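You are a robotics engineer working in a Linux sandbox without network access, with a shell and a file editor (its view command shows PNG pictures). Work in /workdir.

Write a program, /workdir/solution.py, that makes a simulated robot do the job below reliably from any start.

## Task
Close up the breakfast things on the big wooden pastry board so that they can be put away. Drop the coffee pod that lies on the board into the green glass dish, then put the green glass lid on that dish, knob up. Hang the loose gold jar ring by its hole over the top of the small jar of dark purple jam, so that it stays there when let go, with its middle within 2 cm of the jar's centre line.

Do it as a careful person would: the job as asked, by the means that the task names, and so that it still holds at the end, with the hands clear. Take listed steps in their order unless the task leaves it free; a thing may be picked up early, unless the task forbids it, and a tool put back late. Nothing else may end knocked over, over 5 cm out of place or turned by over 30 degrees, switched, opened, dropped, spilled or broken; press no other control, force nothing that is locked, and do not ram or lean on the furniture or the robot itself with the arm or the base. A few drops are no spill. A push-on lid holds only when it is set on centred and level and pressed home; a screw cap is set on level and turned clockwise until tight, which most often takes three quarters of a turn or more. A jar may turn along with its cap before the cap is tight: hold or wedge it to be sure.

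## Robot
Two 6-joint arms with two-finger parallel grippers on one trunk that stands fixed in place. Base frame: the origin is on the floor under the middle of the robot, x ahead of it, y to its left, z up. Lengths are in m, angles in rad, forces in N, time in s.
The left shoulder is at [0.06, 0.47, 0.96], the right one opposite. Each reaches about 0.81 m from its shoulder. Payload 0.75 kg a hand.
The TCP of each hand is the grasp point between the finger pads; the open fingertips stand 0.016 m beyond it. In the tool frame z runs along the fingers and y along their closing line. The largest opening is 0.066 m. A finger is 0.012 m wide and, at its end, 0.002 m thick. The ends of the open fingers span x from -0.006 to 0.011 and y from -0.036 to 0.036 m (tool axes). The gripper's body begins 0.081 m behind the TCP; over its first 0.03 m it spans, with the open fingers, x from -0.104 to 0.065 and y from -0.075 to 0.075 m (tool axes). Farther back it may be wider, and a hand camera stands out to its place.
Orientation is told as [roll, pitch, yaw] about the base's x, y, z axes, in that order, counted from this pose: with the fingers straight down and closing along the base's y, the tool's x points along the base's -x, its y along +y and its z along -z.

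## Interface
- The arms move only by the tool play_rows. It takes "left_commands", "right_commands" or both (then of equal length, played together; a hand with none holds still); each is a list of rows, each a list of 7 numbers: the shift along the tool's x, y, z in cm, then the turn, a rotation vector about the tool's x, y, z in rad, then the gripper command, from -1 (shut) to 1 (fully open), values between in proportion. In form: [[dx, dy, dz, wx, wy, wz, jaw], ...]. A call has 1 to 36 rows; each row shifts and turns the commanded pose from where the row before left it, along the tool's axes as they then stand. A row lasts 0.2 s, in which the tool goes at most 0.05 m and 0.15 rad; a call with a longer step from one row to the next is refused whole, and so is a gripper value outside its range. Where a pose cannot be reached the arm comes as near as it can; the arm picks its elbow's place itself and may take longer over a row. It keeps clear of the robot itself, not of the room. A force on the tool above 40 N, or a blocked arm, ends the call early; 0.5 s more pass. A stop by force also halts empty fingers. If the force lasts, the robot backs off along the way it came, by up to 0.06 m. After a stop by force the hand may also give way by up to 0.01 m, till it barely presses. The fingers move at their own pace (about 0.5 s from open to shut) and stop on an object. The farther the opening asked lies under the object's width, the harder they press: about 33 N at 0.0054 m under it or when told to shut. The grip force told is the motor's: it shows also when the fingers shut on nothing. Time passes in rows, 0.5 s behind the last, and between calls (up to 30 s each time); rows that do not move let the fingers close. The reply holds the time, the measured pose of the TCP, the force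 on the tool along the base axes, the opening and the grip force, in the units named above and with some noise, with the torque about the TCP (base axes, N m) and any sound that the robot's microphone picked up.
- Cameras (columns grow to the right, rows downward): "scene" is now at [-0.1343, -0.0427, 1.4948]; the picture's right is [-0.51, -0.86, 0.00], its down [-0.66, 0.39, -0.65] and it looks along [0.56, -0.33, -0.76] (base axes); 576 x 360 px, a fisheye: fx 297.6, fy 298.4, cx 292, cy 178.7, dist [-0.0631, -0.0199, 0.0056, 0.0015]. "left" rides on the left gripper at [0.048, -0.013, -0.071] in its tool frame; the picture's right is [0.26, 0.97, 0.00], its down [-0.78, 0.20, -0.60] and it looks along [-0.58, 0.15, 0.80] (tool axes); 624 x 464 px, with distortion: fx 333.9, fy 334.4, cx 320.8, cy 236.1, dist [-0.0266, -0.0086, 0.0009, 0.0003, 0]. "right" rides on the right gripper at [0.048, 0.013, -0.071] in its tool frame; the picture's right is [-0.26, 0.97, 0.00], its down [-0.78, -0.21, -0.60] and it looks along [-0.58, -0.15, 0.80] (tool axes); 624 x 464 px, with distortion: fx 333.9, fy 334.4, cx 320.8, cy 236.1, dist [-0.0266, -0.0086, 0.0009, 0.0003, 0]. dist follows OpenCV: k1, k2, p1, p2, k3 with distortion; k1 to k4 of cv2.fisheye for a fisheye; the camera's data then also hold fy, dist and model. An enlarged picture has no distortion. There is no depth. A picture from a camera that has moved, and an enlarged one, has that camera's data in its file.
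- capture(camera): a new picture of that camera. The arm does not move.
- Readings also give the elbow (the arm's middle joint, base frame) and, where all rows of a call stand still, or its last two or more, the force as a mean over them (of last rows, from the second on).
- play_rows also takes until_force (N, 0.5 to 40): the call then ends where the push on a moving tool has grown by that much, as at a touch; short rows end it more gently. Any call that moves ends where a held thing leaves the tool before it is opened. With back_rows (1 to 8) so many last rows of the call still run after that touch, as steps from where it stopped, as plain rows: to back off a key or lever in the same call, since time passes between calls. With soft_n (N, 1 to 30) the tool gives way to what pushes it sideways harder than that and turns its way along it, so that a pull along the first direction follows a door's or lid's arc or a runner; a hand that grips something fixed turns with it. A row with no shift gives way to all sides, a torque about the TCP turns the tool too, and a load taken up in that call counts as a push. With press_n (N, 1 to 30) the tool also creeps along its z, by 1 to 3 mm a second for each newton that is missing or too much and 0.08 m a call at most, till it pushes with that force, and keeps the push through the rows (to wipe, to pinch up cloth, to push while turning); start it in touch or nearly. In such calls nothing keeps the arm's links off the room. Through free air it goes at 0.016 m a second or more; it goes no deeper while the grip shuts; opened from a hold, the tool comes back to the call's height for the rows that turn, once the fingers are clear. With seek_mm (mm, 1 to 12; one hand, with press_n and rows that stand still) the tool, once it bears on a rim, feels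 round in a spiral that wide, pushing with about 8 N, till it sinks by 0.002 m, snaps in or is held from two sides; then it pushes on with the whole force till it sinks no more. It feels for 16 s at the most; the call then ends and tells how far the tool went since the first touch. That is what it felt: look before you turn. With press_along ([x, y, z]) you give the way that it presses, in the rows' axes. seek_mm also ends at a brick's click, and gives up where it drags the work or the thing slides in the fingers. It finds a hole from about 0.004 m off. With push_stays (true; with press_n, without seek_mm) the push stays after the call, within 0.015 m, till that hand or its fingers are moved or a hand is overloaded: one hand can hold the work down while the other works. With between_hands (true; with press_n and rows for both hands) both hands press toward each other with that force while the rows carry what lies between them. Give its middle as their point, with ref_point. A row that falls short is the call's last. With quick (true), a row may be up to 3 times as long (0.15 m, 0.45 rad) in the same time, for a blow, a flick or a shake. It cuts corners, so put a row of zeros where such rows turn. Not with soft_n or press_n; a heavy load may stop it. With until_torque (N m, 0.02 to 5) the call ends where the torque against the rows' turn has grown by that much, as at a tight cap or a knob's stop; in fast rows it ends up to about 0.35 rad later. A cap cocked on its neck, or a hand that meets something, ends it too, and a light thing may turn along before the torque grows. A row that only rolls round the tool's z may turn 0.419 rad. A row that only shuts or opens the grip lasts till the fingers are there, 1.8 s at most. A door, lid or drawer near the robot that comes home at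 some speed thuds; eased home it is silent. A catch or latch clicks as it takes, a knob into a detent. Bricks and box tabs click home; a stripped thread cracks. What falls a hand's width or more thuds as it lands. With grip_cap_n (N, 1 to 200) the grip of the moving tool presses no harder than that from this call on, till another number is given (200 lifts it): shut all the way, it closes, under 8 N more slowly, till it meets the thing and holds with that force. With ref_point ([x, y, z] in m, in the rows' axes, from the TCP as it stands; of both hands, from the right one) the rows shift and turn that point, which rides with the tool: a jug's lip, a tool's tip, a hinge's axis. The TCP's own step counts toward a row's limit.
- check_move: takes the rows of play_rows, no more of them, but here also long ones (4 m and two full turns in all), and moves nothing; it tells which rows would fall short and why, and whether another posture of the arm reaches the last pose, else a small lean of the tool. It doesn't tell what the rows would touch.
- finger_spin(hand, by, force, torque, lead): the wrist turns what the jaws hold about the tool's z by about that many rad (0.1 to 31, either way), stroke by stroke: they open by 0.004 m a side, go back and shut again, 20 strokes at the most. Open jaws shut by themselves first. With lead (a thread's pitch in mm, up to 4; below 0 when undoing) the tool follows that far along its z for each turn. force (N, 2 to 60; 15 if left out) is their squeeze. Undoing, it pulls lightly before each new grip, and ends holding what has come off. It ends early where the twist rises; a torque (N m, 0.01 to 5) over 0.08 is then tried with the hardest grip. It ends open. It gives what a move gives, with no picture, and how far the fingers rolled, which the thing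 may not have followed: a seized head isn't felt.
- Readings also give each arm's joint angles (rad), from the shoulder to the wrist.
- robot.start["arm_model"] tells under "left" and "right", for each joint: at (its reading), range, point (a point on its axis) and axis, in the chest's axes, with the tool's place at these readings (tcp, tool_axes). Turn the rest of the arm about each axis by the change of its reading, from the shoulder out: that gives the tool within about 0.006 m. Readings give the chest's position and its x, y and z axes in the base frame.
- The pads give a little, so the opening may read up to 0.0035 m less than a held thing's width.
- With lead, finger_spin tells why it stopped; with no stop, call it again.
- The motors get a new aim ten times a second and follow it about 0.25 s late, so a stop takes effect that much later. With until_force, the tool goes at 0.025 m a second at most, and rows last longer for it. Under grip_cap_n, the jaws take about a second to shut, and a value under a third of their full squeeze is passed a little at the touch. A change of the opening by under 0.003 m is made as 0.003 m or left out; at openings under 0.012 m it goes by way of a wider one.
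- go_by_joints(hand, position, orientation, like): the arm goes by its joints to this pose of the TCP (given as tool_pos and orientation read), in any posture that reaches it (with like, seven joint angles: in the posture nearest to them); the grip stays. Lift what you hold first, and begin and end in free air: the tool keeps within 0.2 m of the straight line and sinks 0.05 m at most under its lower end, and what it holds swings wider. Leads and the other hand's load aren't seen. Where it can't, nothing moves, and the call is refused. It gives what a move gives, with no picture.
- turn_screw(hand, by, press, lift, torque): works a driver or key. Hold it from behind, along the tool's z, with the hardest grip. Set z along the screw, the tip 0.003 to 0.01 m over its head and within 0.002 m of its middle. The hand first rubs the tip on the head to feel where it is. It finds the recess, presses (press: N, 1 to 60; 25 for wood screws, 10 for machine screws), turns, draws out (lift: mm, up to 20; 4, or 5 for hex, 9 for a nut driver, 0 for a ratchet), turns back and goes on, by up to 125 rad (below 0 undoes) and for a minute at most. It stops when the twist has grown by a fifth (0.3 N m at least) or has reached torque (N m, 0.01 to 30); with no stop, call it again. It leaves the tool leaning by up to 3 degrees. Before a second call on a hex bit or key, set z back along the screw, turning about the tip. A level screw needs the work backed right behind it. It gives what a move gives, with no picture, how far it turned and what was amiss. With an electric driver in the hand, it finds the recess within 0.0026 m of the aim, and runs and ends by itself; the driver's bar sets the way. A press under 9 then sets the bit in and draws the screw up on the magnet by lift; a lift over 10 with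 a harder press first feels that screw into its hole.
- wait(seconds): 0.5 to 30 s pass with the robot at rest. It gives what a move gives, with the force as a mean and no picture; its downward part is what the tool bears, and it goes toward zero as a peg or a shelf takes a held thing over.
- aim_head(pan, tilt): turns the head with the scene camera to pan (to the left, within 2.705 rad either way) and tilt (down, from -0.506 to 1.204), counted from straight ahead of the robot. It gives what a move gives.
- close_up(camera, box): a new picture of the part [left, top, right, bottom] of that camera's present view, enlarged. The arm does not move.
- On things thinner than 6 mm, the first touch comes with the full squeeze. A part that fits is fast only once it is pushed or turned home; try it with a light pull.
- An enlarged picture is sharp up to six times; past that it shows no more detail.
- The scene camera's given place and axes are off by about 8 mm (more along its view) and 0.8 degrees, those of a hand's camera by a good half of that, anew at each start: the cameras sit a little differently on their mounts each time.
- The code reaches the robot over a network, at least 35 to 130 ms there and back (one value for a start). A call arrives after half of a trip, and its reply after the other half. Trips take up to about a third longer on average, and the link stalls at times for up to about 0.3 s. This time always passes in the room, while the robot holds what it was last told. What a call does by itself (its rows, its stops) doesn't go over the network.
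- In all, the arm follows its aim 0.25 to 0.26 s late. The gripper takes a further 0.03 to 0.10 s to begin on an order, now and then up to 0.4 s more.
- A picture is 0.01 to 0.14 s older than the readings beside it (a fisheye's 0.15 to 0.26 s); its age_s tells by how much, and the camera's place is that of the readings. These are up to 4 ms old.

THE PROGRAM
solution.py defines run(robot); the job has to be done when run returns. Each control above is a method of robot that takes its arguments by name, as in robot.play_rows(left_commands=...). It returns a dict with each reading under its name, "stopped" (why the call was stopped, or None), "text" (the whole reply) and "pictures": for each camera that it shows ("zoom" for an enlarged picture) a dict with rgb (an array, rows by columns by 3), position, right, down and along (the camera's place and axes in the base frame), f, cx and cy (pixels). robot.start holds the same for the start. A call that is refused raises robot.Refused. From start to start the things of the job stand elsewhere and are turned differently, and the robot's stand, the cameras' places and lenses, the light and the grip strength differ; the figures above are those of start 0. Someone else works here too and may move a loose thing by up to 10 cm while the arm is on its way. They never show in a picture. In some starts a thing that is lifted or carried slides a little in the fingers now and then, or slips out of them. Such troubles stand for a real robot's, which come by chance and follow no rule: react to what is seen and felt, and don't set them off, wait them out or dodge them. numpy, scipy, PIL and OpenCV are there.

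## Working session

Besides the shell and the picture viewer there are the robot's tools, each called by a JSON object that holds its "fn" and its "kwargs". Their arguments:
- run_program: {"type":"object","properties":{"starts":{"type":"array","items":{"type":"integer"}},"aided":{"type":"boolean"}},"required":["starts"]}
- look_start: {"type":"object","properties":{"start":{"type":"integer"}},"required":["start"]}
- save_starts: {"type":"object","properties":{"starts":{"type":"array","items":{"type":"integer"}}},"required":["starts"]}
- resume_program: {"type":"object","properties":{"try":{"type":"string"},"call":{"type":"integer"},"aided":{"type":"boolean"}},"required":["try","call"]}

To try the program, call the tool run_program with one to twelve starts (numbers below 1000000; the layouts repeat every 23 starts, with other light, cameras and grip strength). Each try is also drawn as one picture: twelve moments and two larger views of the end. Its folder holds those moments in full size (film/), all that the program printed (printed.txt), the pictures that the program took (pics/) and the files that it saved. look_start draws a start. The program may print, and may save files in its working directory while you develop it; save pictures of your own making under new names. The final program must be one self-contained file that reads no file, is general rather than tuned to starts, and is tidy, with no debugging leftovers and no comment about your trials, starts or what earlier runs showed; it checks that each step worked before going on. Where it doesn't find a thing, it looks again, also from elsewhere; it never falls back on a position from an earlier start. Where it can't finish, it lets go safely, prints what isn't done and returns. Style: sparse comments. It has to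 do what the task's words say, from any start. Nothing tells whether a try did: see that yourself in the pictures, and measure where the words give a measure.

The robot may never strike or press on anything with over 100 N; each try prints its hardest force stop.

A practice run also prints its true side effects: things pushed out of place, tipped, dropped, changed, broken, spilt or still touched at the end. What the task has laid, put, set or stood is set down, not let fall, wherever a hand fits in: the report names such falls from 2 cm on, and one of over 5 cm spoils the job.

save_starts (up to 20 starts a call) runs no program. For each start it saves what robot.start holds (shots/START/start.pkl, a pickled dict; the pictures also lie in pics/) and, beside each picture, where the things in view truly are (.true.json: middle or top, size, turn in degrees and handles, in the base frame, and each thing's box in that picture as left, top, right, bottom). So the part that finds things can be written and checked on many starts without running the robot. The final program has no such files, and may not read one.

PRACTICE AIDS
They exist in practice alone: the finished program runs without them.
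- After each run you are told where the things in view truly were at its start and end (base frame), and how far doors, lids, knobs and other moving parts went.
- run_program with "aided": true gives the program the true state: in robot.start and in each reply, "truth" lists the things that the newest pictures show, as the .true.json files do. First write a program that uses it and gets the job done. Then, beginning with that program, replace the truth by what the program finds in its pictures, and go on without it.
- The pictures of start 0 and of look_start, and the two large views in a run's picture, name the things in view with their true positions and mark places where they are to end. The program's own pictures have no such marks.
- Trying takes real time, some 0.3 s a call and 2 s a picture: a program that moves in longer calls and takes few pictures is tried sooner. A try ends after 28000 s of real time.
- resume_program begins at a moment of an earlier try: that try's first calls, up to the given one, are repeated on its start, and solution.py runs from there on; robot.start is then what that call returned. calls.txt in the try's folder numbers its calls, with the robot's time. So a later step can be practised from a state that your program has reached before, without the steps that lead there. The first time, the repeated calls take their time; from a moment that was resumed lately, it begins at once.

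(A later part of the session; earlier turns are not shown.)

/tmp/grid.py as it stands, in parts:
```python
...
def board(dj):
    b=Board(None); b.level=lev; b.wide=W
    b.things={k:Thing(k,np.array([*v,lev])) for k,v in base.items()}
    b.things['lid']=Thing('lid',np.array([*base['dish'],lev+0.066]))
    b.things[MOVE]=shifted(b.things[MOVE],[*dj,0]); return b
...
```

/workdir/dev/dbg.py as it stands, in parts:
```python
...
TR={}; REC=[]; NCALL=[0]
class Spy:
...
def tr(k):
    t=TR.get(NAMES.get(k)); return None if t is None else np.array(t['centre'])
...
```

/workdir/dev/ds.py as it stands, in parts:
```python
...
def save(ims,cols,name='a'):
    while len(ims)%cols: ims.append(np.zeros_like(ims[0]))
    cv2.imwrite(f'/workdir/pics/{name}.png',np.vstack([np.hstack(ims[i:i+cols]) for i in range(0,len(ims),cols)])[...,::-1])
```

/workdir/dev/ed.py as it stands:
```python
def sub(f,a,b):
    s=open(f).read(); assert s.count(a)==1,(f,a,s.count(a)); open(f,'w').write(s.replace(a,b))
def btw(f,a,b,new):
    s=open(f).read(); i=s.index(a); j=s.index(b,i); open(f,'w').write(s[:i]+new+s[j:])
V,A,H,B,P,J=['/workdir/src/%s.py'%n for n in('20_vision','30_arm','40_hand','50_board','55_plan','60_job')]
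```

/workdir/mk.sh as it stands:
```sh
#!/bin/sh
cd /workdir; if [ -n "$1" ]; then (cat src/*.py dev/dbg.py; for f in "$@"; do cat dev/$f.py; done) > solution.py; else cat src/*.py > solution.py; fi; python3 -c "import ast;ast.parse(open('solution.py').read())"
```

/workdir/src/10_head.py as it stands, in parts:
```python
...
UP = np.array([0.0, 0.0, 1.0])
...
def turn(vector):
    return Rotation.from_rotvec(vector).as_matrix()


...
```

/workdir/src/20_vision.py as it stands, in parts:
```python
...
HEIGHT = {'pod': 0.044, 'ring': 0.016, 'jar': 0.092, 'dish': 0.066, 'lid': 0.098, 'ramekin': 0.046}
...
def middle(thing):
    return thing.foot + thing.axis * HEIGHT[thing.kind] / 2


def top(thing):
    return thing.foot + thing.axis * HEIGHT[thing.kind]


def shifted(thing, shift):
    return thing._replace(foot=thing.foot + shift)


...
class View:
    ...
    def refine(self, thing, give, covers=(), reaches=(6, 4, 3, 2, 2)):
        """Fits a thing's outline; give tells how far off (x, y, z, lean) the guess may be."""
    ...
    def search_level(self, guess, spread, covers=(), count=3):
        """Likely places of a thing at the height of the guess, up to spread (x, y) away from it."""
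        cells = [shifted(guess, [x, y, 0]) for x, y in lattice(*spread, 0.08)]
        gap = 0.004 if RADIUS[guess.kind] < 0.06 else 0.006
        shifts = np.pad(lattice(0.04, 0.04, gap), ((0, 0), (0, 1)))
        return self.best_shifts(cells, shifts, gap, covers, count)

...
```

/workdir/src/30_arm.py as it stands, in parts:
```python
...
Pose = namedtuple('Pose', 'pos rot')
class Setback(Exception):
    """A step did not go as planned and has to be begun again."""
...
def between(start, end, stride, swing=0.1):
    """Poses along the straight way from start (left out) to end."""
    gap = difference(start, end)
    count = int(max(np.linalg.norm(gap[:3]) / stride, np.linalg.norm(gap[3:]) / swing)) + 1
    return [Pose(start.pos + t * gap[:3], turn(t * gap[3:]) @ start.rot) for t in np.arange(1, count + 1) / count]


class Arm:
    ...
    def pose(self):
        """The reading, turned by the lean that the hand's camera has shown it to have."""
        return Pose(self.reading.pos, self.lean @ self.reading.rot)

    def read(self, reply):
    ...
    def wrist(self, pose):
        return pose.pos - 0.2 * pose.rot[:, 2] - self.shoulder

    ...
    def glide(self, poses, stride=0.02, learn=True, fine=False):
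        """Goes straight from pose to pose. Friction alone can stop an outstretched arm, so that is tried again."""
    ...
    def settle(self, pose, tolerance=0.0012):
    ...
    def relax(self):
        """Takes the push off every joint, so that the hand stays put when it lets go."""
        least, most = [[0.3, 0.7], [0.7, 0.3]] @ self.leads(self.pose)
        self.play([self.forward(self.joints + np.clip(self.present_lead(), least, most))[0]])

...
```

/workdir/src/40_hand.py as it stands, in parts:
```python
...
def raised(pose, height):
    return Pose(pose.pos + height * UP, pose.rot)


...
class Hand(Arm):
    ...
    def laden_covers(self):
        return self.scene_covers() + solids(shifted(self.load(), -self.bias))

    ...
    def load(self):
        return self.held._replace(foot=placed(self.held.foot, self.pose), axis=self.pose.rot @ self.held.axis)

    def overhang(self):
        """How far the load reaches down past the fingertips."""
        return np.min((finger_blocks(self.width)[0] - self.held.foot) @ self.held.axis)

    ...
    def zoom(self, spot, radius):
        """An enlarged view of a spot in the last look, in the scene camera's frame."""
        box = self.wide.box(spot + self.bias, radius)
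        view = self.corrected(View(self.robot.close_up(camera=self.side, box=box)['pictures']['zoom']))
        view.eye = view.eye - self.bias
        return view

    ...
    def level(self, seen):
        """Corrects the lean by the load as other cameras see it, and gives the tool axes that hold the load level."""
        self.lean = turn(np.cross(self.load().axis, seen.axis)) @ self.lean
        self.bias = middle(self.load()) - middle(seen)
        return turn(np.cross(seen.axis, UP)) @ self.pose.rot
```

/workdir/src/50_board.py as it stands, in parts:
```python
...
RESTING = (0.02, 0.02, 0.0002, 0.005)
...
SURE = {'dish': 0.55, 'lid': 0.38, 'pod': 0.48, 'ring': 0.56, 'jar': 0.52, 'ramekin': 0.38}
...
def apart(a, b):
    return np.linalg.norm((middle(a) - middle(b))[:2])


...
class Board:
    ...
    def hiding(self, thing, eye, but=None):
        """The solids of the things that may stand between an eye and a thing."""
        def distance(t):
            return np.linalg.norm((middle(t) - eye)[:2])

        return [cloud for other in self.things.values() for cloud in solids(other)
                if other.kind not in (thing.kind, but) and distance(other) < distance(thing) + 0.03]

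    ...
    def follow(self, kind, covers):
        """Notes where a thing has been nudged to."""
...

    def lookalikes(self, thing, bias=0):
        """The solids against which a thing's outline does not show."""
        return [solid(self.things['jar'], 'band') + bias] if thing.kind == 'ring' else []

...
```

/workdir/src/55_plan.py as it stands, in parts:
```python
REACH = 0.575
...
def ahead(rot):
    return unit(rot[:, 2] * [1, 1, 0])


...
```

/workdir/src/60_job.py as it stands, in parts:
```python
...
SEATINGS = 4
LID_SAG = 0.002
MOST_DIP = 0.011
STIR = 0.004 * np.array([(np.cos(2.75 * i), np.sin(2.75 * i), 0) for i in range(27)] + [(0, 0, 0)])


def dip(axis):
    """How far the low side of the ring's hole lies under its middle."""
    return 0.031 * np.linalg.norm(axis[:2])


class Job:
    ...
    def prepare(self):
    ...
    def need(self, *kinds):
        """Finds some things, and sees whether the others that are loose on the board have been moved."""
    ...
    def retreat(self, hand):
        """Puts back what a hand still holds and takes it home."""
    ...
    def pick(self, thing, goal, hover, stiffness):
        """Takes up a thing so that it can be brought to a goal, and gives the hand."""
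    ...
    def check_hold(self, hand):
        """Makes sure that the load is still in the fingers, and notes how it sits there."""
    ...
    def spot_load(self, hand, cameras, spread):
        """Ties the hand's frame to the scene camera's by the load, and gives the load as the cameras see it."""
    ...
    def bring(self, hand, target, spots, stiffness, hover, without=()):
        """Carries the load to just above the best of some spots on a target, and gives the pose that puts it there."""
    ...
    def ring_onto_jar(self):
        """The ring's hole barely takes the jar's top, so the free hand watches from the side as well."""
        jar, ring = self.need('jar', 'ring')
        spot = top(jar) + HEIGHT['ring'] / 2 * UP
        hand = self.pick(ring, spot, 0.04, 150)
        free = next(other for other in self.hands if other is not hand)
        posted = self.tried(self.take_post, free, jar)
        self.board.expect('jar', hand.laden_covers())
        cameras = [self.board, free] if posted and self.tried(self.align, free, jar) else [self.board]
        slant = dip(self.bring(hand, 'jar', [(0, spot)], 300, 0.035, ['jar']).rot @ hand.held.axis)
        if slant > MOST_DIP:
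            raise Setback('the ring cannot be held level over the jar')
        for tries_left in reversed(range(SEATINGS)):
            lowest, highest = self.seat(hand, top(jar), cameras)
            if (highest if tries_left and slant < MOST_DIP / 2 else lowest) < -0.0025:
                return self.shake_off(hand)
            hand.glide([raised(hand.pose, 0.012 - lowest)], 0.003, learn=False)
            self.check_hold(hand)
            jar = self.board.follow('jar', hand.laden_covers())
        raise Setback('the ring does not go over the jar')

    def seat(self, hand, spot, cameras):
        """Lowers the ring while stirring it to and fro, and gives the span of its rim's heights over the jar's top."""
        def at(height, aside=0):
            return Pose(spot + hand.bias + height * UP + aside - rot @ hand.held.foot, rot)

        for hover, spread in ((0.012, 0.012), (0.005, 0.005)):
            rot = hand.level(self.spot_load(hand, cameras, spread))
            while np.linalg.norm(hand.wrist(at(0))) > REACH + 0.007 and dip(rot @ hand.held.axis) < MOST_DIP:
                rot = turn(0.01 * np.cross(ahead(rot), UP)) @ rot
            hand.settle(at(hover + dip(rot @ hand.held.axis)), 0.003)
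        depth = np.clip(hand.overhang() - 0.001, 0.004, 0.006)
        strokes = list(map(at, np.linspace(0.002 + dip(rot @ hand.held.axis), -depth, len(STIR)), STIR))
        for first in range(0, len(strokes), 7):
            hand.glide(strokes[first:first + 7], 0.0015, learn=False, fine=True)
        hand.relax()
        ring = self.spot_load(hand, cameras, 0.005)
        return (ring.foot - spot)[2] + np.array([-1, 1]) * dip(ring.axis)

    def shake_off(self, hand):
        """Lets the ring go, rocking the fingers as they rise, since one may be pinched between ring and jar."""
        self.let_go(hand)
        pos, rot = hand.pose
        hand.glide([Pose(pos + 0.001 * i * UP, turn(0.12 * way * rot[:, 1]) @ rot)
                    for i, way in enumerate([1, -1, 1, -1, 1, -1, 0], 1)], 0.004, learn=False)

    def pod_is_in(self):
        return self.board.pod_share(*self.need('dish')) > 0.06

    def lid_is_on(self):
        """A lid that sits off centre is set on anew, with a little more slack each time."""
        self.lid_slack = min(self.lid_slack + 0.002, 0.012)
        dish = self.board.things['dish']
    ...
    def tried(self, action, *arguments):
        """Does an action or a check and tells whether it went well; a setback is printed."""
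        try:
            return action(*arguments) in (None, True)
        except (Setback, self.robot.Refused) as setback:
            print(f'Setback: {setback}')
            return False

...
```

```bash
cd /workdir && ls runs | tail -8; ls runs/*074* | head -30; ls runs/*074*/* | head -40
```

```text
078_start17
078_start2
078_start8
079_start12
079_start134
079_start15
079_start5
079_start8
runs/074_start124:
calls.txt
film
film.png
pics
printed.txt
solution.py

runs/074_start125:
calls.txt
film
film.png
pics
printed.txt
solution.py

runs/074_start126:
calls.txt
film
film.png
pics
printed.txt
solution.py

runs/074_start127:
calls.txt
film
film.png
pics
printed.txt
runs/074_start124/calls.txt
runs/074_start124/film.png
runs/074_start124/printed.txt
runs/074_start124/solution.py
runs/074_start125/calls.txt
runs/074_start125/film.png
runs/074_start125/printed.txt
runs/074_start125/solution.py
runs/074_start126/calls.txt
runs/074_start126/film.png
runs/074_start126/printed.txt
runs/074_start126/solution.py
runs/074_start127/calls.txt
runs/074_start127/film.png
runs/074_start127/printed.txt
runs/074_start127/solution.py
runs/074_start128/calls.txt
runs/074_start128/film.png
runs/074_start128/printed.txt
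runs/074_start128/solution.py
runs/074_start129/calls.txt
runs/074_start129/film.png
runs/074_start129/printed.txt
runs/074_start129/solution.py
runs/074_start130/calls.txt
runs/074_start130/film.png
runs/074_start130/printed.txt
runs/074_start130/solution.py
runs/074_start131/calls.txt
runs/074_start131/film.png
runs/074_start131/printed.txt
runs/074_start131/solution.py
runs/074_start132/calls.txt
runs/074_start132/film.png
runs/074_start132/printed.txt
runs/074_start132/solution.py
runs/074_start133/calls.txt
runs/074_start133/film.png
runs/074_start133/printed.txt
runs/074_start133/solution.py
```

```bash
cd /workdir && cp dev/t_exp.py dev/t_exp_079.py && cat > dev/t_exp.py <<'EOF'
import sys
def shoe(self,hand,spot,cameras,th=0.12):
    def at(fore,height,left=0):
        a=ahead(rot); return Pose(spot+hand.bias+height*UP+fore*a+left*np.cross(UP,a)-rot@hand.held.foot,rot)
    d=0.032*th
    for hover,spread in ((0.010,0.012),(0.003,0.005)):
        rot=hand.level(self.spot_load(hand,cameras,spread)); rot=turn(th*np.cross(ahead(rot),UP))@rot
        hand.settle(at(-0.006,hover+d),0.0025)
    def T():
        self.board.zoom(spot,0.1); A=np.array([ahead(rot),np.cross(UP,ahead(rot)),UP])
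        print('%d,%d,%d|%d'%(*(A@((tr('ring')-tr('jar'))*1000-[2,0,54])).round(),TR['jar ring']['tilt']),end=' ',file=OUT)
    for i in range(3):
        hand.glide([at(-0.006,0.0)],0.0015,fine=True)
        if (hand.load().foot-hand.bias-spot)[2]<0.0015: break
    hand.glide([at(0.002,-0.001),at(0.003,-0.004)],0.001,learn=False,fine=True)
    r0=hand.pose.rot; fix=np.cross(hand.load().axis,UP); P=[]; depth=np.clip(hand.overhang()-0.001,0.004,0.006)
    for i,t in enumerate(np.linspace(0.1,1,10)):
        rot=turn(t*fix)@r0; P.append(at(0.003+t*0.001,-0.004+min(1,1.5*t)*(-depth+0.004)))
    hand.glide(P,0.0015,learn=False); T()
    hand.glide([at(0.001,-depth,0.002),at(0.001,-depth,-0.002),at(0,-depth,0.002),at(0,-depth,-0.002),at(0,-depth)],0.0015,learn=False,fine=True)
    hand.relax(); ring=self.spot_load(hand,cameras,0.005); T()
    return (ring.foot-spot)[2]+np.array([-1,1])*dip(ring.axis)
STIR0=STIR
def stir(way):
    def f(self,hand,spot,cameras):
        global STIR
        STIR=STIR0*[1,way,1]; return self.seat(hand,spot,cameras)
    return f
VARS=[('shoe',shoe),('s+',stir(1)),('s-',stir(-1)),('shoe',shoe),('s-',stir(-1)),('s+',stir(1))]
def ring_exp(self,todo):
    jar, ring = self.need('jar', 'ring')
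    spot = top(jar) + HEIGHT['ring'] / 2 * UP
    hand = self.pick(ring, spot, 0.04, 150)
    free = next(other for other in self.hands if other is not hand)
    cameras = [self.board, free] if self.tried(self.take_post,free,jar) and self.tried(self.align,free,jar) else [self.board]
    self.bring(hand, 'jar', [(0, spot)], 300, 0.035, ['jar'])
    print(hand.side,'side',np.sign(hand.held.foot[1]),file=OUT)
    while todo:
        n,f=todo.pop(0)
        j0=tr('jar'); y0=TR['preserve jar']['yaw']; print(n,end=' ',file=OUT)
        lowest, highest = f(self,hand, top(jar), cameras)
        print('h%.0f j%d y%d'%(highest*1000,np.linalg.norm(tr('jar')-j0)*1000,TR['preserve jar']['yaw']-y0),file=OUT)
        hand.glide([raised(hand.pose, 0.012 - lowest)], 0.003, learn=False)
        self.check_hold(hand)
        jar = self.board.follow('jar', hand.laden_covers())
def run(robot):
    global VERB,OUT
    OUT=sys.stdout; sys.stdout=open('log.txt','w'); VERB=False
    job=Job(Spy(robot)); job.prepare(); todo=list(VARS)
    for _ in range(3):
        try: ring_exp(job,todo); break
        except Setback as e:
            print(str(e)[:60],file=OUT)
            for h in job.hands: job.retreat(h)
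    sys.stdout=OUT
EOF
./mk.sh t_exp && echo ok
```

```text
ok
```

{"fn": "run_program", "kwargs": {"starts": [2,8,12,17,15,5], "aided": true}}

```text
start 2: the program ran to its end; ended at 272 s after 169 calls; force stops 0; side effects: jar band is still touched; picture: runs/080_start2/film.png
truly, at the start (base frame, m): coffee pod middle [0.38, 0.135, 0.956], turned 0.0 degrees; candy dish middle [0.4, -0.085, 0.967], turned 0.0 degrees; candy dish lid middle [0.4, -0.235, 0.983], turned 0.0 degrees; jar ring middle [0.382, 0.04, 0.942], turned 0.0 degrees; preserve jar middle [0.475, 0.03, 0.98], turned 0.0 degrees; ramekin middle [0.47, 0.145, 0.957], turned 0.0 degrees
truly, at the end (base frame, m): coffee pod middle [0.38, 0.135, 0.956], turned 0.0 degrees; candy dish middle [0.4, -0.085, 0.967], turned 0.0 degrees; candy dish lid middle [0.4, -0.235, 0.983], turned 0.0 degrees; jar ring middle [0.475, 0.023, 1.047], turned -30.0 degrees; preserve jar middle [0.472, 0.025, 0.98], turned 7.0 degrees; ramekin middle [0.47, 0.145, 0.957], turned 0.0 degrees; pastry board middle [0.72, -0.048, 0.922], turned -1.0 degrees
truly, parts that move: island top drawer slides from 0 (shut) to 410 (open) mm: 0 at the start, 0 to 0 on the way, 0 at the end
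left side 1.0
shoe 0,-1,0|1 0,0,-9|1 h-8 j4 y2
s+ h-1 j2 y-2
s- h-2 j0 y1
shoe 0,0,-5|1 0,0,-9|1 h-9 j4 y5
s- h-1 j1 y1
s+ h2 j0 y0

start 8: the program ran to its end; ended at 294 s after 220 calls; force stops 5, the hardest at 40 N; side effects: preserve was pushed out of place; jar band is still touched; picture: runs/080_start8/film.png
truly, at the start (base frame, m): coffee pod middle [0.457, 0.235, 0.956], turned 0.0 degrees; candy dish middle [0.477, 0.015, 0.967], turned 0.0 degrees; candy dish lid middle [0.477, -0.135, 0.983], turned 0.0 degrees; jar ring middle [0.459, 0.14, 0.942], turned 0.0 degrees; preserve jar middle [0.552, 0.13, 0.98], turned 0.0 degrees; ramekin middle [0.547, 0.245, 0.957], turned 0.0 degrees
truly, at the end (base frame, m): coffee pod middle [0.457, 0.235, 0.956], turned 0.0 degrees; candy dish middle [0.477, 0.015, 0.967], turned 0.0 degrees; candy dish lid middle [0.477, -0.135, 0.983], turned 0.0 degrees; jar ring middle [0.633, 0.115, 1.053], turned -26.0 degrees; preserve jar middle [0.629, 0.115, 0.98], turned -4.0 degrees; ramekin middle [0.547, 0.245, 0.957], turned 0.0 degrees; pastry board middle [0.797, 0.052, 0.922], turned -1.0 degrees
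truly, parts that move: island top drawer slides from 0 (shut) to 410 (open) mm: 0 at the start, 0 to 0 on the way, 0 at the end
left side 1.0
shoe 1,1,-2|2 1,-1,-7|1 h-7 j2 y0
s+ h-4 j21 y0
s- h-2 j29 y0
shoe -2,1,-6|2 -3,1,-6|2 h-3 j27 y0
s- the left arm was stopped: stopped in row 3 (left hand): the 
left side -1.0
s+ h1 j1 y-1

start 12: the program ran to its end; ended at 317 s after 227 calls; force stops 0; side effects: jar band is still touched; picture: runs/080_start12/film.png
truly, at the start (base frame, m): coffee pod middle [0.555, 0.226, 0.956], turned 0.0 degrees; candy dish middle [0.575, 0.006, 0.967], turned 0.0 degrees; candy dish lid middle [0.575, -0.144, 0.983], turned 0.0 degrees; jar ring middle [0.557, 0.131, 0.942], turned 0.0 degrees; preserve jar middle [0.65, 0.121, 0.98], turned 0.0 degrees
truly, at the end (base frame, m): coffee pod middle [0.555, 0.226, 0.956], turned 0.0 degrees; candy dish middle [0.575, 0.006, 0.967], turned 0.0 degrees; candy dish lid middle [0.575, -0.144, 0.983], turned 0.0 degrees; jar ring middle [0.663, 0.114, 1.046], turned -13.0 degrees; preserve jar middle [0.659, 0.111, 0.98], turned -4.0 degrees; ramekin middle [0.645, 0.236, 0.957], turned 0.0 degrees; pastry board middle [0.895, 0.043, 0.922], turned -1.0 degrees
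truly, parts that move: island top drawer slides from 0 (shut) to 410 (open) mm: 0 at the start, 0 to 0 on the way, 0 at the end
left side -1.0
shoe 1,0,-5|1 2,-1,-5|1 h-4 j1 y-1
s+ h-7 j1 y-3
the ring has slid to the ends of the fingers
left side -1.0
s- h2 j0 y0
shoe 1,0,-3|0 -3,3,12|1 h12 j7 y6
s- h1 j1 y-2
s+ h1 j4 y-5

start 17: the program ran to its end; ended at 319 s after 222 calls; force stops 0; side effects: jar band is still touched; picture: runs/080_start17/film.png
truly, at the start (base frame, m): coffee pod middle [0.464, 0.135, 0.956], turned 0.0 degrees; candy dish middle [0.484, -0.085, 0.967], turned 0.0 degrees; candy dish lid middle [0.484, -0.235, 0.983], turned 0.0 degrees; jar ring middle [0.466, 0.04, 0.942], turned 0.0 degrees; preserve jar middle [0.559, 0.03, 0.98], turned 0.0 degrees
truly, at the end (base frame, m): coffee pod middle [0.464, 0.135, 0.956], turned 0.0 degrees; candy dish middle [0.484, -0.085, 0.967], turned 0.0 degrees; candy dish lid middle [0.484, -0.235, 0.983], turned 0.0 degrees; jar ring middle [0.573, 0.024, 1.053], turned -23.0 degrees; preserve jar middle [0.568, 0.025, 0.98], turned -5.0 degrees; ramekin middle [0.554, 0.145, 0.957], turned 0.0 degrees; pastry board middle [0.804, -0.048, 0.922], turned -1.0 degrees
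truly, parts that move: island top drawer slides from 0 (shut) to 410 (open) mm: 0 at the start, 0 to 0 on the way, 0 at the end
the ring has slid to the ends of the fingers
left side -1.0
shoe 1,-2,-5|0 1,-1,-5|1 h-3 j2 y-5
s+ h-4 j1 y-4
s- h-0 j3 y3
shoe 1,0,-5|2 1,-1,-4|1 h-3 j3 y2
s- h2 j0 y-1
s+ h-0 j2 y0

start 15: the program ran to its end; ended at 280 s after 192 calls; force stops 9, the hardest at 40 N; side effects: jar band is still touched; picture: runs/080_start15/film.png
truly, at the start (base frame, m): coffee pod middle [0.503, 0.135, 0.956], turned 0.0 degrees; candy dish middle [0.523, -0.085, 0.967], turned 0.0 degrees; candy dish lid middle [0.523, -0.235, 0.983], turned 0.0 degrees; jar ring middle [0.505, 0.04, 0.942], turned 0.0 degrees; preserve jar middle [0.598, 0.03, 0.98], turned 0.0 degrees
truly, at the end (base frame, m): coffee pod middle [0.503, 0.135, 0.956], turned 0.0 degrees; candy dish middle [0.523, -0.085, 0.967], turned 0.0 degrees; candy dish lid middle [0.523, -0.235, 0.983], turned 0.0 degrees; jar ring middle [0.607, 0.029, 1.047], turned -28.0 degrees; preserve jar middle [0.605, 0.031, 0.98], turned -6.0 degrees; ramekin middle [0.593, 0.145, 0.957], turned 0.0 degrees; pastry board middle [0.843, -0.048, 0.922], turned -1.0 degrees
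truly, parts that move: island top drawer slides from 0 (shut) to 410 (open) mm: 0 at the start, 0 to 0 on the way, 0 at the end
left side -1.0
shoe 1,0,-5|1 1,-1,-4|1 h-4 j3 y-4
s+ h-2 j2 y2
s- h2 j0 y0
shoe 3,-3,1|0 0,-3,0|1 h1 j2 y-3
s- h1 j2 y-2
s+ h9 j2 y1

start 5: the program ran to its end; ended at 253 s after 167 calls; force stops 0; side effects: jar band is still touched; picture: runs/080_start5/film.png
truly, at the start (base frame, m): coffee pod middle [0.38, 0.185, 0.956], turned 0.0 degrees; candy dish middle [0.4, -0.035, 0.967], turned 0.0 degrees; candy dish lid middle [0.4, -0.185, 0.983], turned 0.0 degrees; jar ring middle [0.382, 0.09, 0.942], turned 0.0 degrees; preserve jar middle [0.475, 0.08, 0.98], turned 0.0 degrees; ramekin middle [0.47, 0.195, 0.957], turned 0.0 degrees
truly, at the end (base frame, m): coffee pod middle [0.38, 0.185, 0.956], turned 0.0 degrees; candy dish middle [0.4, -0.035, 0.967], turned 0.0 degrees; candy dish lid middle [0.4, -0.185, 0.983], turned 0.0 degrees; jar ring middle [0.484, 0.071, 1.049], turned -33.0 degrees; preserve jar middle [0.484, 0.077, 0.98], turned 7.0 degrees; ramekin middle [0.47, 0.195, 0.957], turned 0.0 degrees; pastry board middle [0.72, 0.002, 0.922], turned -1.0 degrees
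truly, parts that move: island top drawer slides from 0 (shut) to 410 (open) mm: 0 at the start, 0 to 0 on the way, 0 at the end
left side 1.0
shoe 2,0,-2|3 1,-1,-3|4 h-2 j1 y1
s+ h2 j16 y2
s- h-2 j1 y1
shoe 1,1,-2|3 1,-1,-3|5 h-2 j1 y1
s- h-6 j2 y2
s+ h0 j1 y1
```

```bash
cd /workdir && cat runs/080_start8/log.txt | cut -c1-220 | head -40; sed -n 55,150p runs/080_start8/calls.txt | cut -c1-170
```

```text
      F 43 left [-23.7, 11.6, -11.4] [0.5209, 0.1184, 1.0862] [-0.012, -0.649, -1.314] [0.497, 0.503, 0.0, 0.897, 0.483, 1.306, -0.846]
      F 44 left [-24.0, 13.1, -12.2] [0.5219, 0.1173, 1.0883] [-0.01, -0.651, -1.319] [0.497, 0.508, 0.0, 0.881, 0.483, 1.312, -0.845]
      F 63 left [-24.8, 13.0, -14.4] [0.5242, 0.1195, 1.0584] [-0.028, -0.648, -1.302] [0.489, 0.503, 0.0, 0.988, 0.504, 1.236, -0.89]
      F 68 left [-25.6, 11.9, -13.0] [0.5429, 0.1228, 1.0574] [0.031, -0.668, -1.339] [0.471, 0.536, 0.0, 0.946, 0.504, 1.211, -0.929]
      F 69 left [29.0, -15.6, 4.3] [0.5415, 0.1235, 1.0523] [0.016, -0.663, -1.326] [0.469, 0.536, 0.0, 0.96, 0.506, 1.208, -0.929]
      F 74 left [27.8, -15.6, 3.1] [0.5411, 0.1243, 1.0542] [0.036, -0.679, -1.344] [0.468, 0.517, 0.0, 0.995, 0.52, 1.18, -0.955]
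      F 86 left [-25.9, 13.9, -14.8] [0.5393, 0.1208, 1.0633] [0.019, -0.683, -1.328] [0.473, 0.525, 0.0, 0.949, 0.518, 1.211, -0.922]
      F 91 left [-28.3, 12.0, -13.0] [0.5605, 0.1243, 1.0667] [-0.019, -0.765, -1.307] [0.424, 0.586, 0.0, 0.869, 0.62, 1.225, -0.967]
      F 93 left [28.5, -12.6, 1.5] [0.5639, 0.1266, 1.0677] [-0.002, -0.763, -1.318] [0.421, 0.592, 0.0, 0.859, 0.613, 1.225, -0.972]
      F 96 left [33.4, -15.4, 4.1] [0.5612, 0.1233, 1.0589] [0.026, -0.748, -1.343] [0.435, 0.578, 0.0, 0.904, 0.595, 1.189, -0.99]
      F 109 left [-28.4, 12.3, -15.5] [0.5641, 0.1241, 1.0644] [0.036, -0.753, -1.332] [0.433, 0.578, 0.0, 0.89, 0.585, 1.187, -0.97]
      F 114 left [-29.0, 9.9, -11.8] [0.588, 0.1389, 1.0696] [-0.026, -0.892, -1.295] [0.353, 0.625, 0.0, 0.857, 0.77, 1.182, -1.08]
      F 119 left [-28.0, 10.0, -13.2] [0.5872, 0.1387, 1.0556] [-0.002, -0.846, -1.31] [0.365, 0.627, 0.0, 0.878, 0.721, 1.168, -1.077]
      F 120 left [-28.4, 9.9, -13.0] [0.5888, 0.1383, 1.0584] [0.007, -0.852, -1.316] [0.365, 0.63, 0.0, 0.864, 0.721, 1.169, -1.073]
      F 125 left [-31.5, 11.0, -11.1] [0.5882, 0.124, 1.0482] [-0.004, -0.736, -1.309] [0.412, 0.728, 0.0, 0.668, 0.581, 1.286, -0.934]
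  !! 130 play_rows stopped in row 7 (left hand): the force on the tool passed its limit at 40 N (the readings
  !! 131 play_rows stopped in row 2 (left hand): the force on the tool passed its limit at 40 N (the readings
      F 132 left [-24.3, 11.5, -16.3] [0.5877, 0.1252, 1.0736] [0.005, -0.74, -1.311] [0.412, 0.754, 0.0, 0.536, 0.564, 1.367, -0.873]
      F 137 left [-25.7, 11.6, -12.7] [0.5924, 0.1264, 1.0658] [-0.014, -0.777, -1.305] [0.396, 0.75, 0.0, 0.586, 0.616, 1.326, -0.92]
  !! 137 play_rows stopped in row 3 (left hand): the force on the tool passed its limit at 40 N (the readings
      F 138 left [-32.7, 13.5, -15.5] [0.5932, 0.1286, 1.0532] [-0.042, -0.803, -1.29] [0.382, 0.73, 0.0, 0.681, 0.667, 1.274, -0.976]
  !! 138 play_rows stopped in row 3 (left hand): the force on the tool passed its limit at 40 N (the readings
  !! 139 play_rows stopped in row 3 (left hand): the force on the tool passed its limit at 40 N (the readings
      F 192 left [-25.4, 10.8, -7.6] [0.6475, 0.1367, 1.0696] [0.026, -0.977, -0.698] [0.468, 0.572, 0.0, 0.995, 0.283, 0.627, -0.363]
      F 193 left [-25.0, 11.4, -7.3] [0.6495, 0.137, 1.073] [0.021, -0.985, -0.694] [0.464, 0.576, 0.0, 0.981, 0.291, 0.63, -0.367]
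      F 206 left [-24.9, 12.2, -7.7] [0.6504, 0.1428, 1.0536] [-0.002, -0.934, -0.677] [0.454, 0.595, 0.0, 0.986, 0.297, 0.661, -0.372]
      F 218 left [-24.5, 11.4, -8.9] [0.6503, 0.1406, 1.0688] [-0.007, -0.934, -0.676] [0.456, 0.602, 0.0, 0.922, 0.281, 0.717, -0.347]
55 45.8 s play_rows
56 49.0 s play_rows
57 49.1 s close_up
58 52.7 s play_rows
59 53.5 s play_rows
60 53.6 s close_up
61 53.8 s close_up
62 54.0 s close_up
63 56.2 s play_rows
64 56.3 s capture
65 56.5 s close_up
66 56.6 s close_up
67 56.8 s close_up
68 58.1 s play_rows
69 59.1 s play_rows
70 60.3 s play_rows
71 61.3 s play_rows
72 61.4 s close_up
73 61.6 s close_up
74 62.6 s play_rows
75 70.5 s play_rows
76 71.9 s play_rows
77 79.7 s play_rows
78 81.7 s play_rows
79 89.6 s play_rows
80 91.6 s play_rows
81 99.4 s play_rows
82 100.8 s play_rows
83 101.6 s play_rows
84 101.7 s close_up
85 101.9 s close_up
86 104.0 s play_rows
87 104.1 s capture
88 104.3 s close_up
89 104.4 s close_up
90 104.6 s close_up
91 106.2 s play_rows
92 107.2 s play_rows
93 108.2 s play_rows
94 108.3 s close_up
95 108.5 s close_up
96 109.7 s play_rows
97 110.7 s play_rows
98 118.5 s play_rows
99 120.1 s play_rows
100 128.0 s play_rows
101 130.0 s play_rows
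102 137.8 s play_rows
103 139.6 s play_rows
104 147.4 s play_rows
105 148.6 s play_rows
106 149.4 s play_rows
107 149.5 s close_up
108 149.7 s close_up
109 151.8 s play_rows
110 151.9 s capture
111 152.1 s close_up
112 152.2 s close_up
113 152.4 s close_up
114 153.9 s play_rows
115 154.0 s close_up
116 154.2 s close_up
117 155.5 s play_rows
118 156.5 s play_rows
119 157.5 s play_rows
120 158.5 s play_rows
121 160.3 s play_rows
122 163.6 s play_rows
123 167.0 s play_rows
124 167.1 s close_up
125 171.3 s play_rows
126 172.1 s play_rows
127 172.2 s close_up
128 172.4 s close_up
129 172.6 s close_up
130 174.9 s play_rows
131 176.0 s play_rows
132 177.4 s play_rows
133 177.5 s capture
134 177.7 s close_up
135 177.8 s close_up
136 178.0 s close_up
137 179.4 s play_rows
138 180.4 s play_rows
139 181.6 s play_rows
140 184.5 s play_rows
141 188.1 s play_rows
142 189.3 s play_rows
143 190.5 s play_rows
144 191.5 s play_rows
145 193.1 s play_rows
146 195.0 s play_rows
147 197.6 s play_rows
148 202.0 s play_rows
149 203.0 s go_by_joints
150 204.4 s play_rows
```

View /workdir/runs/080_start8/film.png

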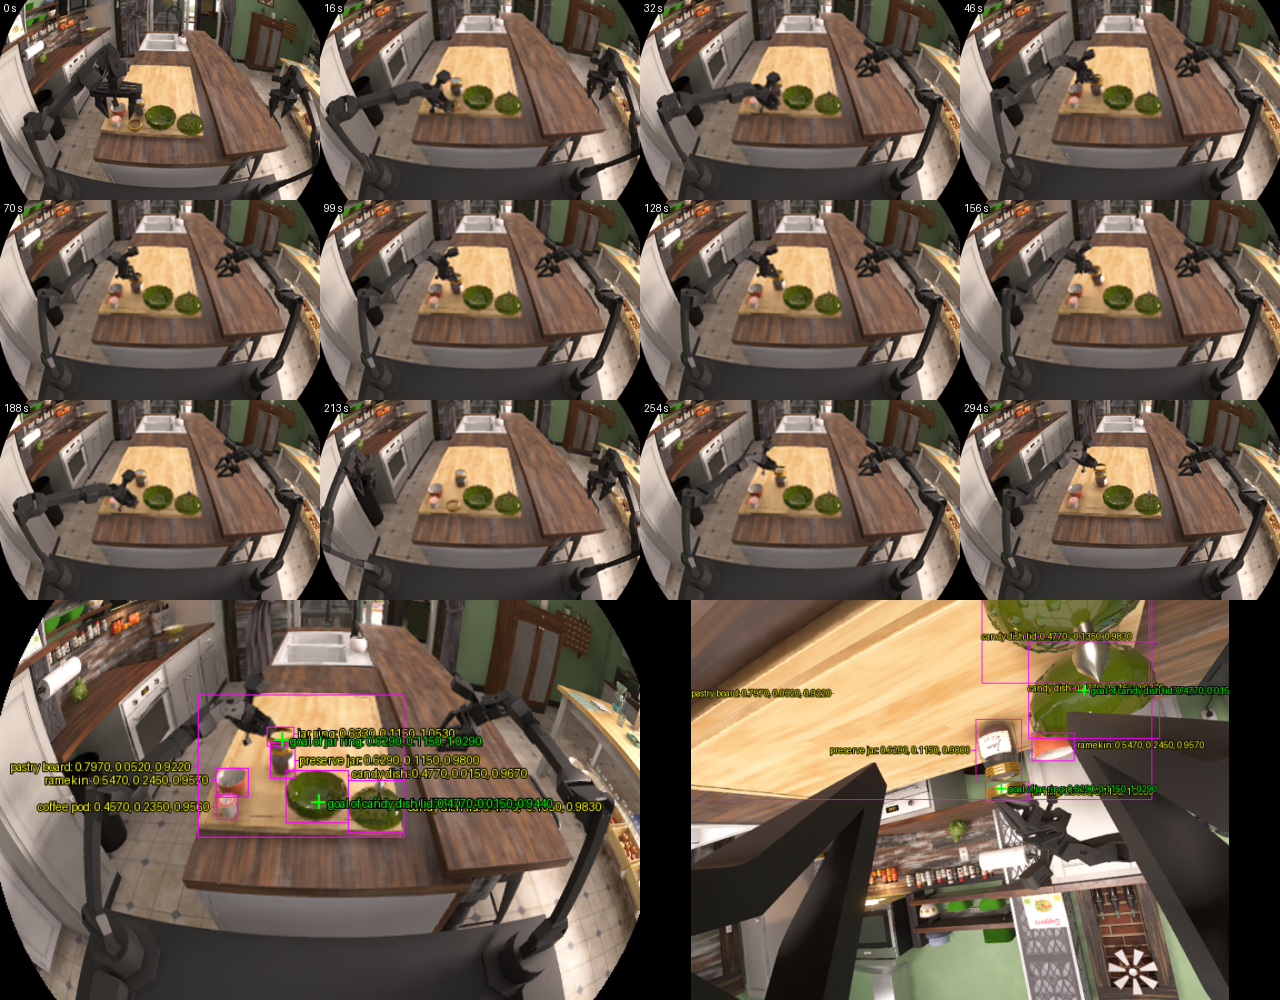

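```bash
cd /workdir && cat /tmp/m.py; ls runs/080_start8/pics | grep png | tr '\n' ' '
```

```text
import sys
from PIL import Image
rows=[r.split(':') for r in sys.argv[1:]]; n=max(len(r[1].split(',')) for r in rows); S=1280//n if n>5 else 250
im=Image.new('RGB',(S*n,S*len(rows)))
for y,(run,ids) in enumerate(rows):
    for x,i in enumerate(ids.split(',')):
        a=Image.open(f'/workdir/runs/{run}/pics/{int(i):03d}_zoom.png').convert('RGB'); w=a.width
        im.paste(a.crop((w*.22,w*.26,w*.78,w*.82)).resize((S,S),Image.LANCZOS),(S*x,S*y))
im.save('/workdir/pics/a.png')
000_left.png 000_right.png 000_scene.png 003_left.png 006_right.png 010_scene.png 011_zoom.png 012_zoom.png 013_zoom.png 014_zoom.png 015_zoom.png 016_zoom.png 017_zoom.png 018_zoom.png 019_zoom.png 020_zoom.png 021_zoom.png 022_zoom.png 023_zoom.png 027_zoom.png 028_left.png 031_left.png 034_left.png 040_left.png 044_right.png 045_zoom.png 046_zoom.png 047_zoom.png 050_left.png 051_zoom.png 053_zoom.png 054_zoom.png 055_zoom.png 057_zoom.png 058_zoom.png 064_zoom.png 068_zoom.png 069_zoom.png 070_zoom.png 072_left.png 073_zoom.png 074_zoom.png 075_zoom.png 081_zoom.png 082_zoom.png 097_zoom.png 098_zoom.png 100_left.png 101_zoom.png 102_zoom.png 103_zoom.png 108_zoom.png 109_zoom.png 125_zoom.png 126_zoom.png 128_left.png 129_zoom.png 130_zoom.png 131_zoom.png 133_zoom.png 134_zoom.png 144_zoom.png 147_zoom.png 148_zoom.png 149_zoom.png 154_left.png 155_zoom.png 156_zoom.png 157_zoom.png 179_zoom.png 180_zoom.png 181_zoom.png 182_zoom.png 183_zoom.png 184_zoom.png 185_zoom.png 186_zoom.png 187_zoom.png 188_zoom.png 189_zoom.png 190_zoom.png 191_zoom.png 198_zoom.png 199_left.png 204_left.png 206_left.png 210_left.png 214_right.png 215_zoom.png 216_zoom.png 217_zoom.png 220_left.png 221_zoom.png 222_zoom.png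 223_zoom.png 224_zoom.png 230_zoom.png 231_zoom.png 245_zoom.png 246_zoom.png 248_left.png 249_zoom.png 
```

```bash
cd /workdir && cat > /tmp/m2.py <<'EOF'
import sys
from PIL import Image
rows=[r.split(':') for r in sys.argv[1:]]; n=max(len(r[1].split(',')) for r in rows); S=1320//n if n>4 else 300
im=Image.new('RGB',(S*n,S*len(rows)))
for y,(run,ids) in enumerate(rows):
    for x,i in enumerate(ids.split(',')):
        a=Image.open(f'/workdir/runs/{run}/pics/{int(i):03d}_zoom.png').convert('RGB')
        im.paste(a.resize((S,S),Image.LANCZOS),(S*x,S*y))
im.save('/workdir/pics/a.png')
EOF
python3 /tmp/m2.py 080_start8:69,81,97,101,125,129 080_start8:70,82,98,103,126,131
```

```text
(no output)
```

View /workdir/pics/a.png

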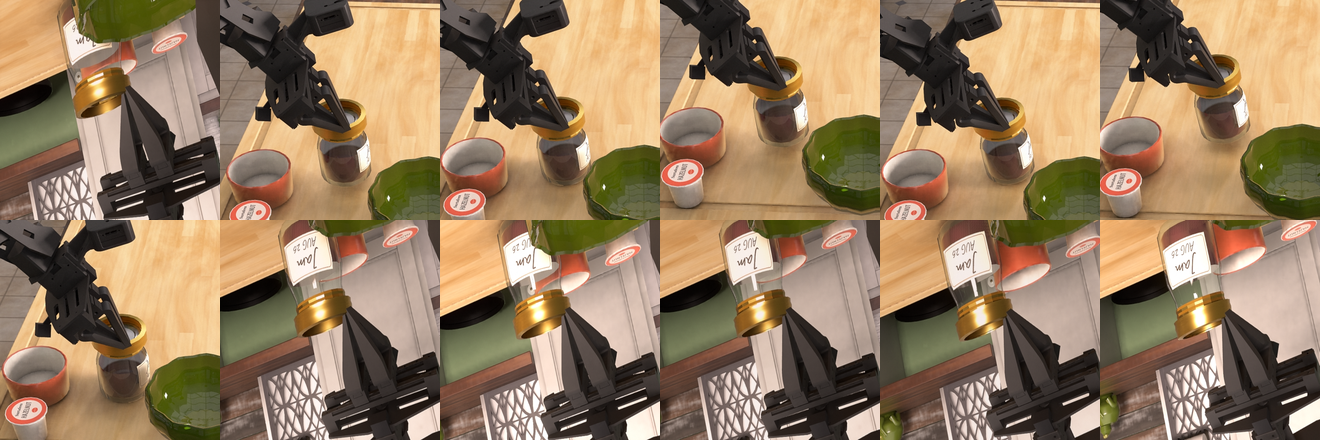

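```bash
cd /workdir && cat > /tmp/e.py <<'EOF'
exec(open('/workdir/dev/ed.py').read())
s=open(J).read()
a=s.index("        for tries_left in reversed(range(SEATINGS)):"); b=s.index("    def shake_off")
new='''        for tries_left in reversed(range(SEATINGS)):
            lowest, highest = self.seat(hand, top(jar), cameras)
            if (highest if tries_left and slant < MOST_DIP / 2 else lowest) < SEATED:
                return self.shake_off(hand)
            seated = hand.pose
            hand.glide([raised(seated, 0.012 - lowest)], 0.003, learn=False)
            self.check_hold(hand)
            if self.board.lifted('jar', hand.pose.pos - seated.pos, hand.laden_covers()):
                hand.glide([raised(seated, -0.002)], 0.002, learn=False)
                return self.shake_off(hand)
            jar = self.board.follow('jar', hand.laden_covers())
        raise Setback('the ring does not go over the jar')

    def seat(self, hand, spot, cameras):
        """Hooks the ring's near side on the jar and levels it, and gives the span of its rim's heights over the jar."""
        def at(fore, left, height, tilt):
            forth, side = ahead(level), np.cross(UP, ahead(level))
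            rot = turn(-tilt * side) @ level
            return Pose(spot + hand.bias + fore * forth + left * side + height * UP - rot @ hand.held.foot, rot)

        def span():
            ring = self.spot_load(hand, cameras, 0.005)
            return (ring.foot - spot)[2] + np.array([-1, 1]) * dip(ring.axis)

        for hover, spread in ((0.01, 0.012), (0.003, 0.005)):
            level, least = hand.level(self.spot_load(hand, cameras, spread)), 0
            while np.linalg.norm(hand.wrist(at(0, 0, 0, least))) > REACH + 0.007 and HOLE * least < MOST_DIP:
                least += 0.01
            hook = max(least, 0.12)
            hand.settle(at(-0.006, 0, hover + HOLE * hook, hook), 0.0025)
        for _ in range(3):
            hand.glide([at(-0.006, 0, 0, hook)], 0.0015, fine=True)
            if (hand.load().foot - hand.bias - spot)[2] < 0.0015:
                break
        hand.glide([at(0.002, 0, -0.001, hook), at(0.003, 0, -0.004, hook)], 0.001, learn=False, fine=True)
        depth = np.clip(hand.overhang() - 0.001, 0.004, 0.006)
        hand.glide(between(hand.pose, at(0.004, 0, -depth, least), 0.0015, 0.012), learn=False)
        for width in (0.002, 0.0035):
            if span()[1] < SEATED - 0.001:
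                break
            hand.glide([at(0, width * way, -depth, least) for way in (1, -1, 1, -1, 0)], 0.0015, learn=False, fine=True)
        hand.relax()
        return span()

'''
open(J,'w').write(s[:a]+new+s[b:])
sub(J,"STIR = 0.004 * np.array([(np.cos(2.75 * i), np.sin(2.75 * i), 0) for i in range(27)] + [(0, 0, 0)])\n","SEATED = -0.0025\n")
sub(J,"MOST_DIP = 0.011\n","HOLE = 0.031\nMOST_DIP = 0.011\n")
sub(J,"return 0.031 * np.linalg.norm(axis[:2])","return HOLE * np.linalg.norm(axis[:2])")
sub(B,"    def lookalikes(self",'''    def lifted(self, kind, rise, covers):
        """Whether a thing has come up with a hand."""
        guess = shifted(self.things[kind], rise)
        view = self.zoom(middle(guess), 0.1)
        covers = covers + self.hiding(guess, view.eye, 'ring')
        seen = view.refine(view.search_level(guess, (0, 0), covers, 1)[0], RESTING, covers)
        return seen.score > 0.8 * SURE[kind] and apart(seen, guess) < 0.4 * rise[2]

    def lookalikes(self''')
EOF
python3 /tmp/e.py && cat > dev/t_exp.py <<'EOF'
import sys
def rel(hand):
    a=ahead(hand.pose.rot); A=np.array([a,np.cross(UP,a),UP])
    return '%d,%d,%d|%d'%(*(A@((tr('ring')-tr('jar'))*1000-[1,0,54])).round(),TR['jar ring']['tilt'])
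def ring_exp(self,todo):
    jar, ring = self.need('jar', 'ring')
    spot = top(jar) + HEIGHT['ring'] / 2 * UP
    hand = self.pick(ring, spot, 0.04, 150)
    free = next(other for other in self.hands if other is not hand)
    cameras = [self.board, free] if self.tried(self.take_post,free,jar) and self.tried(self.align,free,jar) else [self.board]
    self.bring(hand, 'jar', [(0, spot)], 300, 0.035, ['jar'])
    while todo:
        todo.pop(0); N[0]=0
        j0=tr('jar'); y0=TR['preserve jar']['yaw']; print('o%.0f'%(hand.overhang()*1000),end=' ',file=OUT)
        lowest, highest = self.seat(hand, top(jar), cameras); N[0]=-9
        print('h%.0f j%d y%d'%(highest*1000,np.linalg.norm(tr('jar')-j0)*1000,TR['preserve jar']['yaw']-y0),end=' ',file=OUT)
        seated=hand.pose
        hand.glide([raised(hand.pose, 0.012 - lowest)], 0.003, learn=False)
        self.check_hold(hand)
        rf=View.refine; S=[]
        View.refine=lambda *a,**k:(S.append(rf(*a,**k)),S[-1])[1]
        rise=hand.pose.pos - seated.pos
        up=self.board.lifted('jar', rise, hand.laden_covers()); View.refine=rf
        print('UP'*int(up),'z%d r%d a%d s%.2f'%((tr('jar')[2]-.98)*1000,rise[2]*1000,apart(S[0],shifted(jar,rise))*1000,S[0].score),file=OUT)
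        if up:
            hand.glide([raised(seated, -0.002)], 0.002, learn=False); self.shake_off(hand); self.retreat(hand); return
        jar = self.board.follow('jar', hand.laden_covers())
N=[-99]
_sl=Job.spot_load
def sl(self,hand,*a):
    r=_sl(self,hand,*a); N[0]+=1
    if N[0]>2: 
        s=rel(hand)
        if s!=N[-1]: print(s,end=' ',file=OUT)
        N.append(s)
    return r
Job.spot_load=sl
def run(robot):
    global VERB,OUT
    OUT=sys.stdout; sys.stdout=open('log.txt','w'); VERB=False
    job=Job(Spy(robot)); job.prepare(); todo=[0]*4
    for _ in range(3):
        try: ring_exp(job,todo); break
        except Setback as e:
            print(str(e)[:60],file=OUT); N[0]=-99
            for h in job.hands: job.retreat(h)
    sys.stdout=OUT
EOF
./mk.sh t_exp && echo ok
```

```text
ok
```

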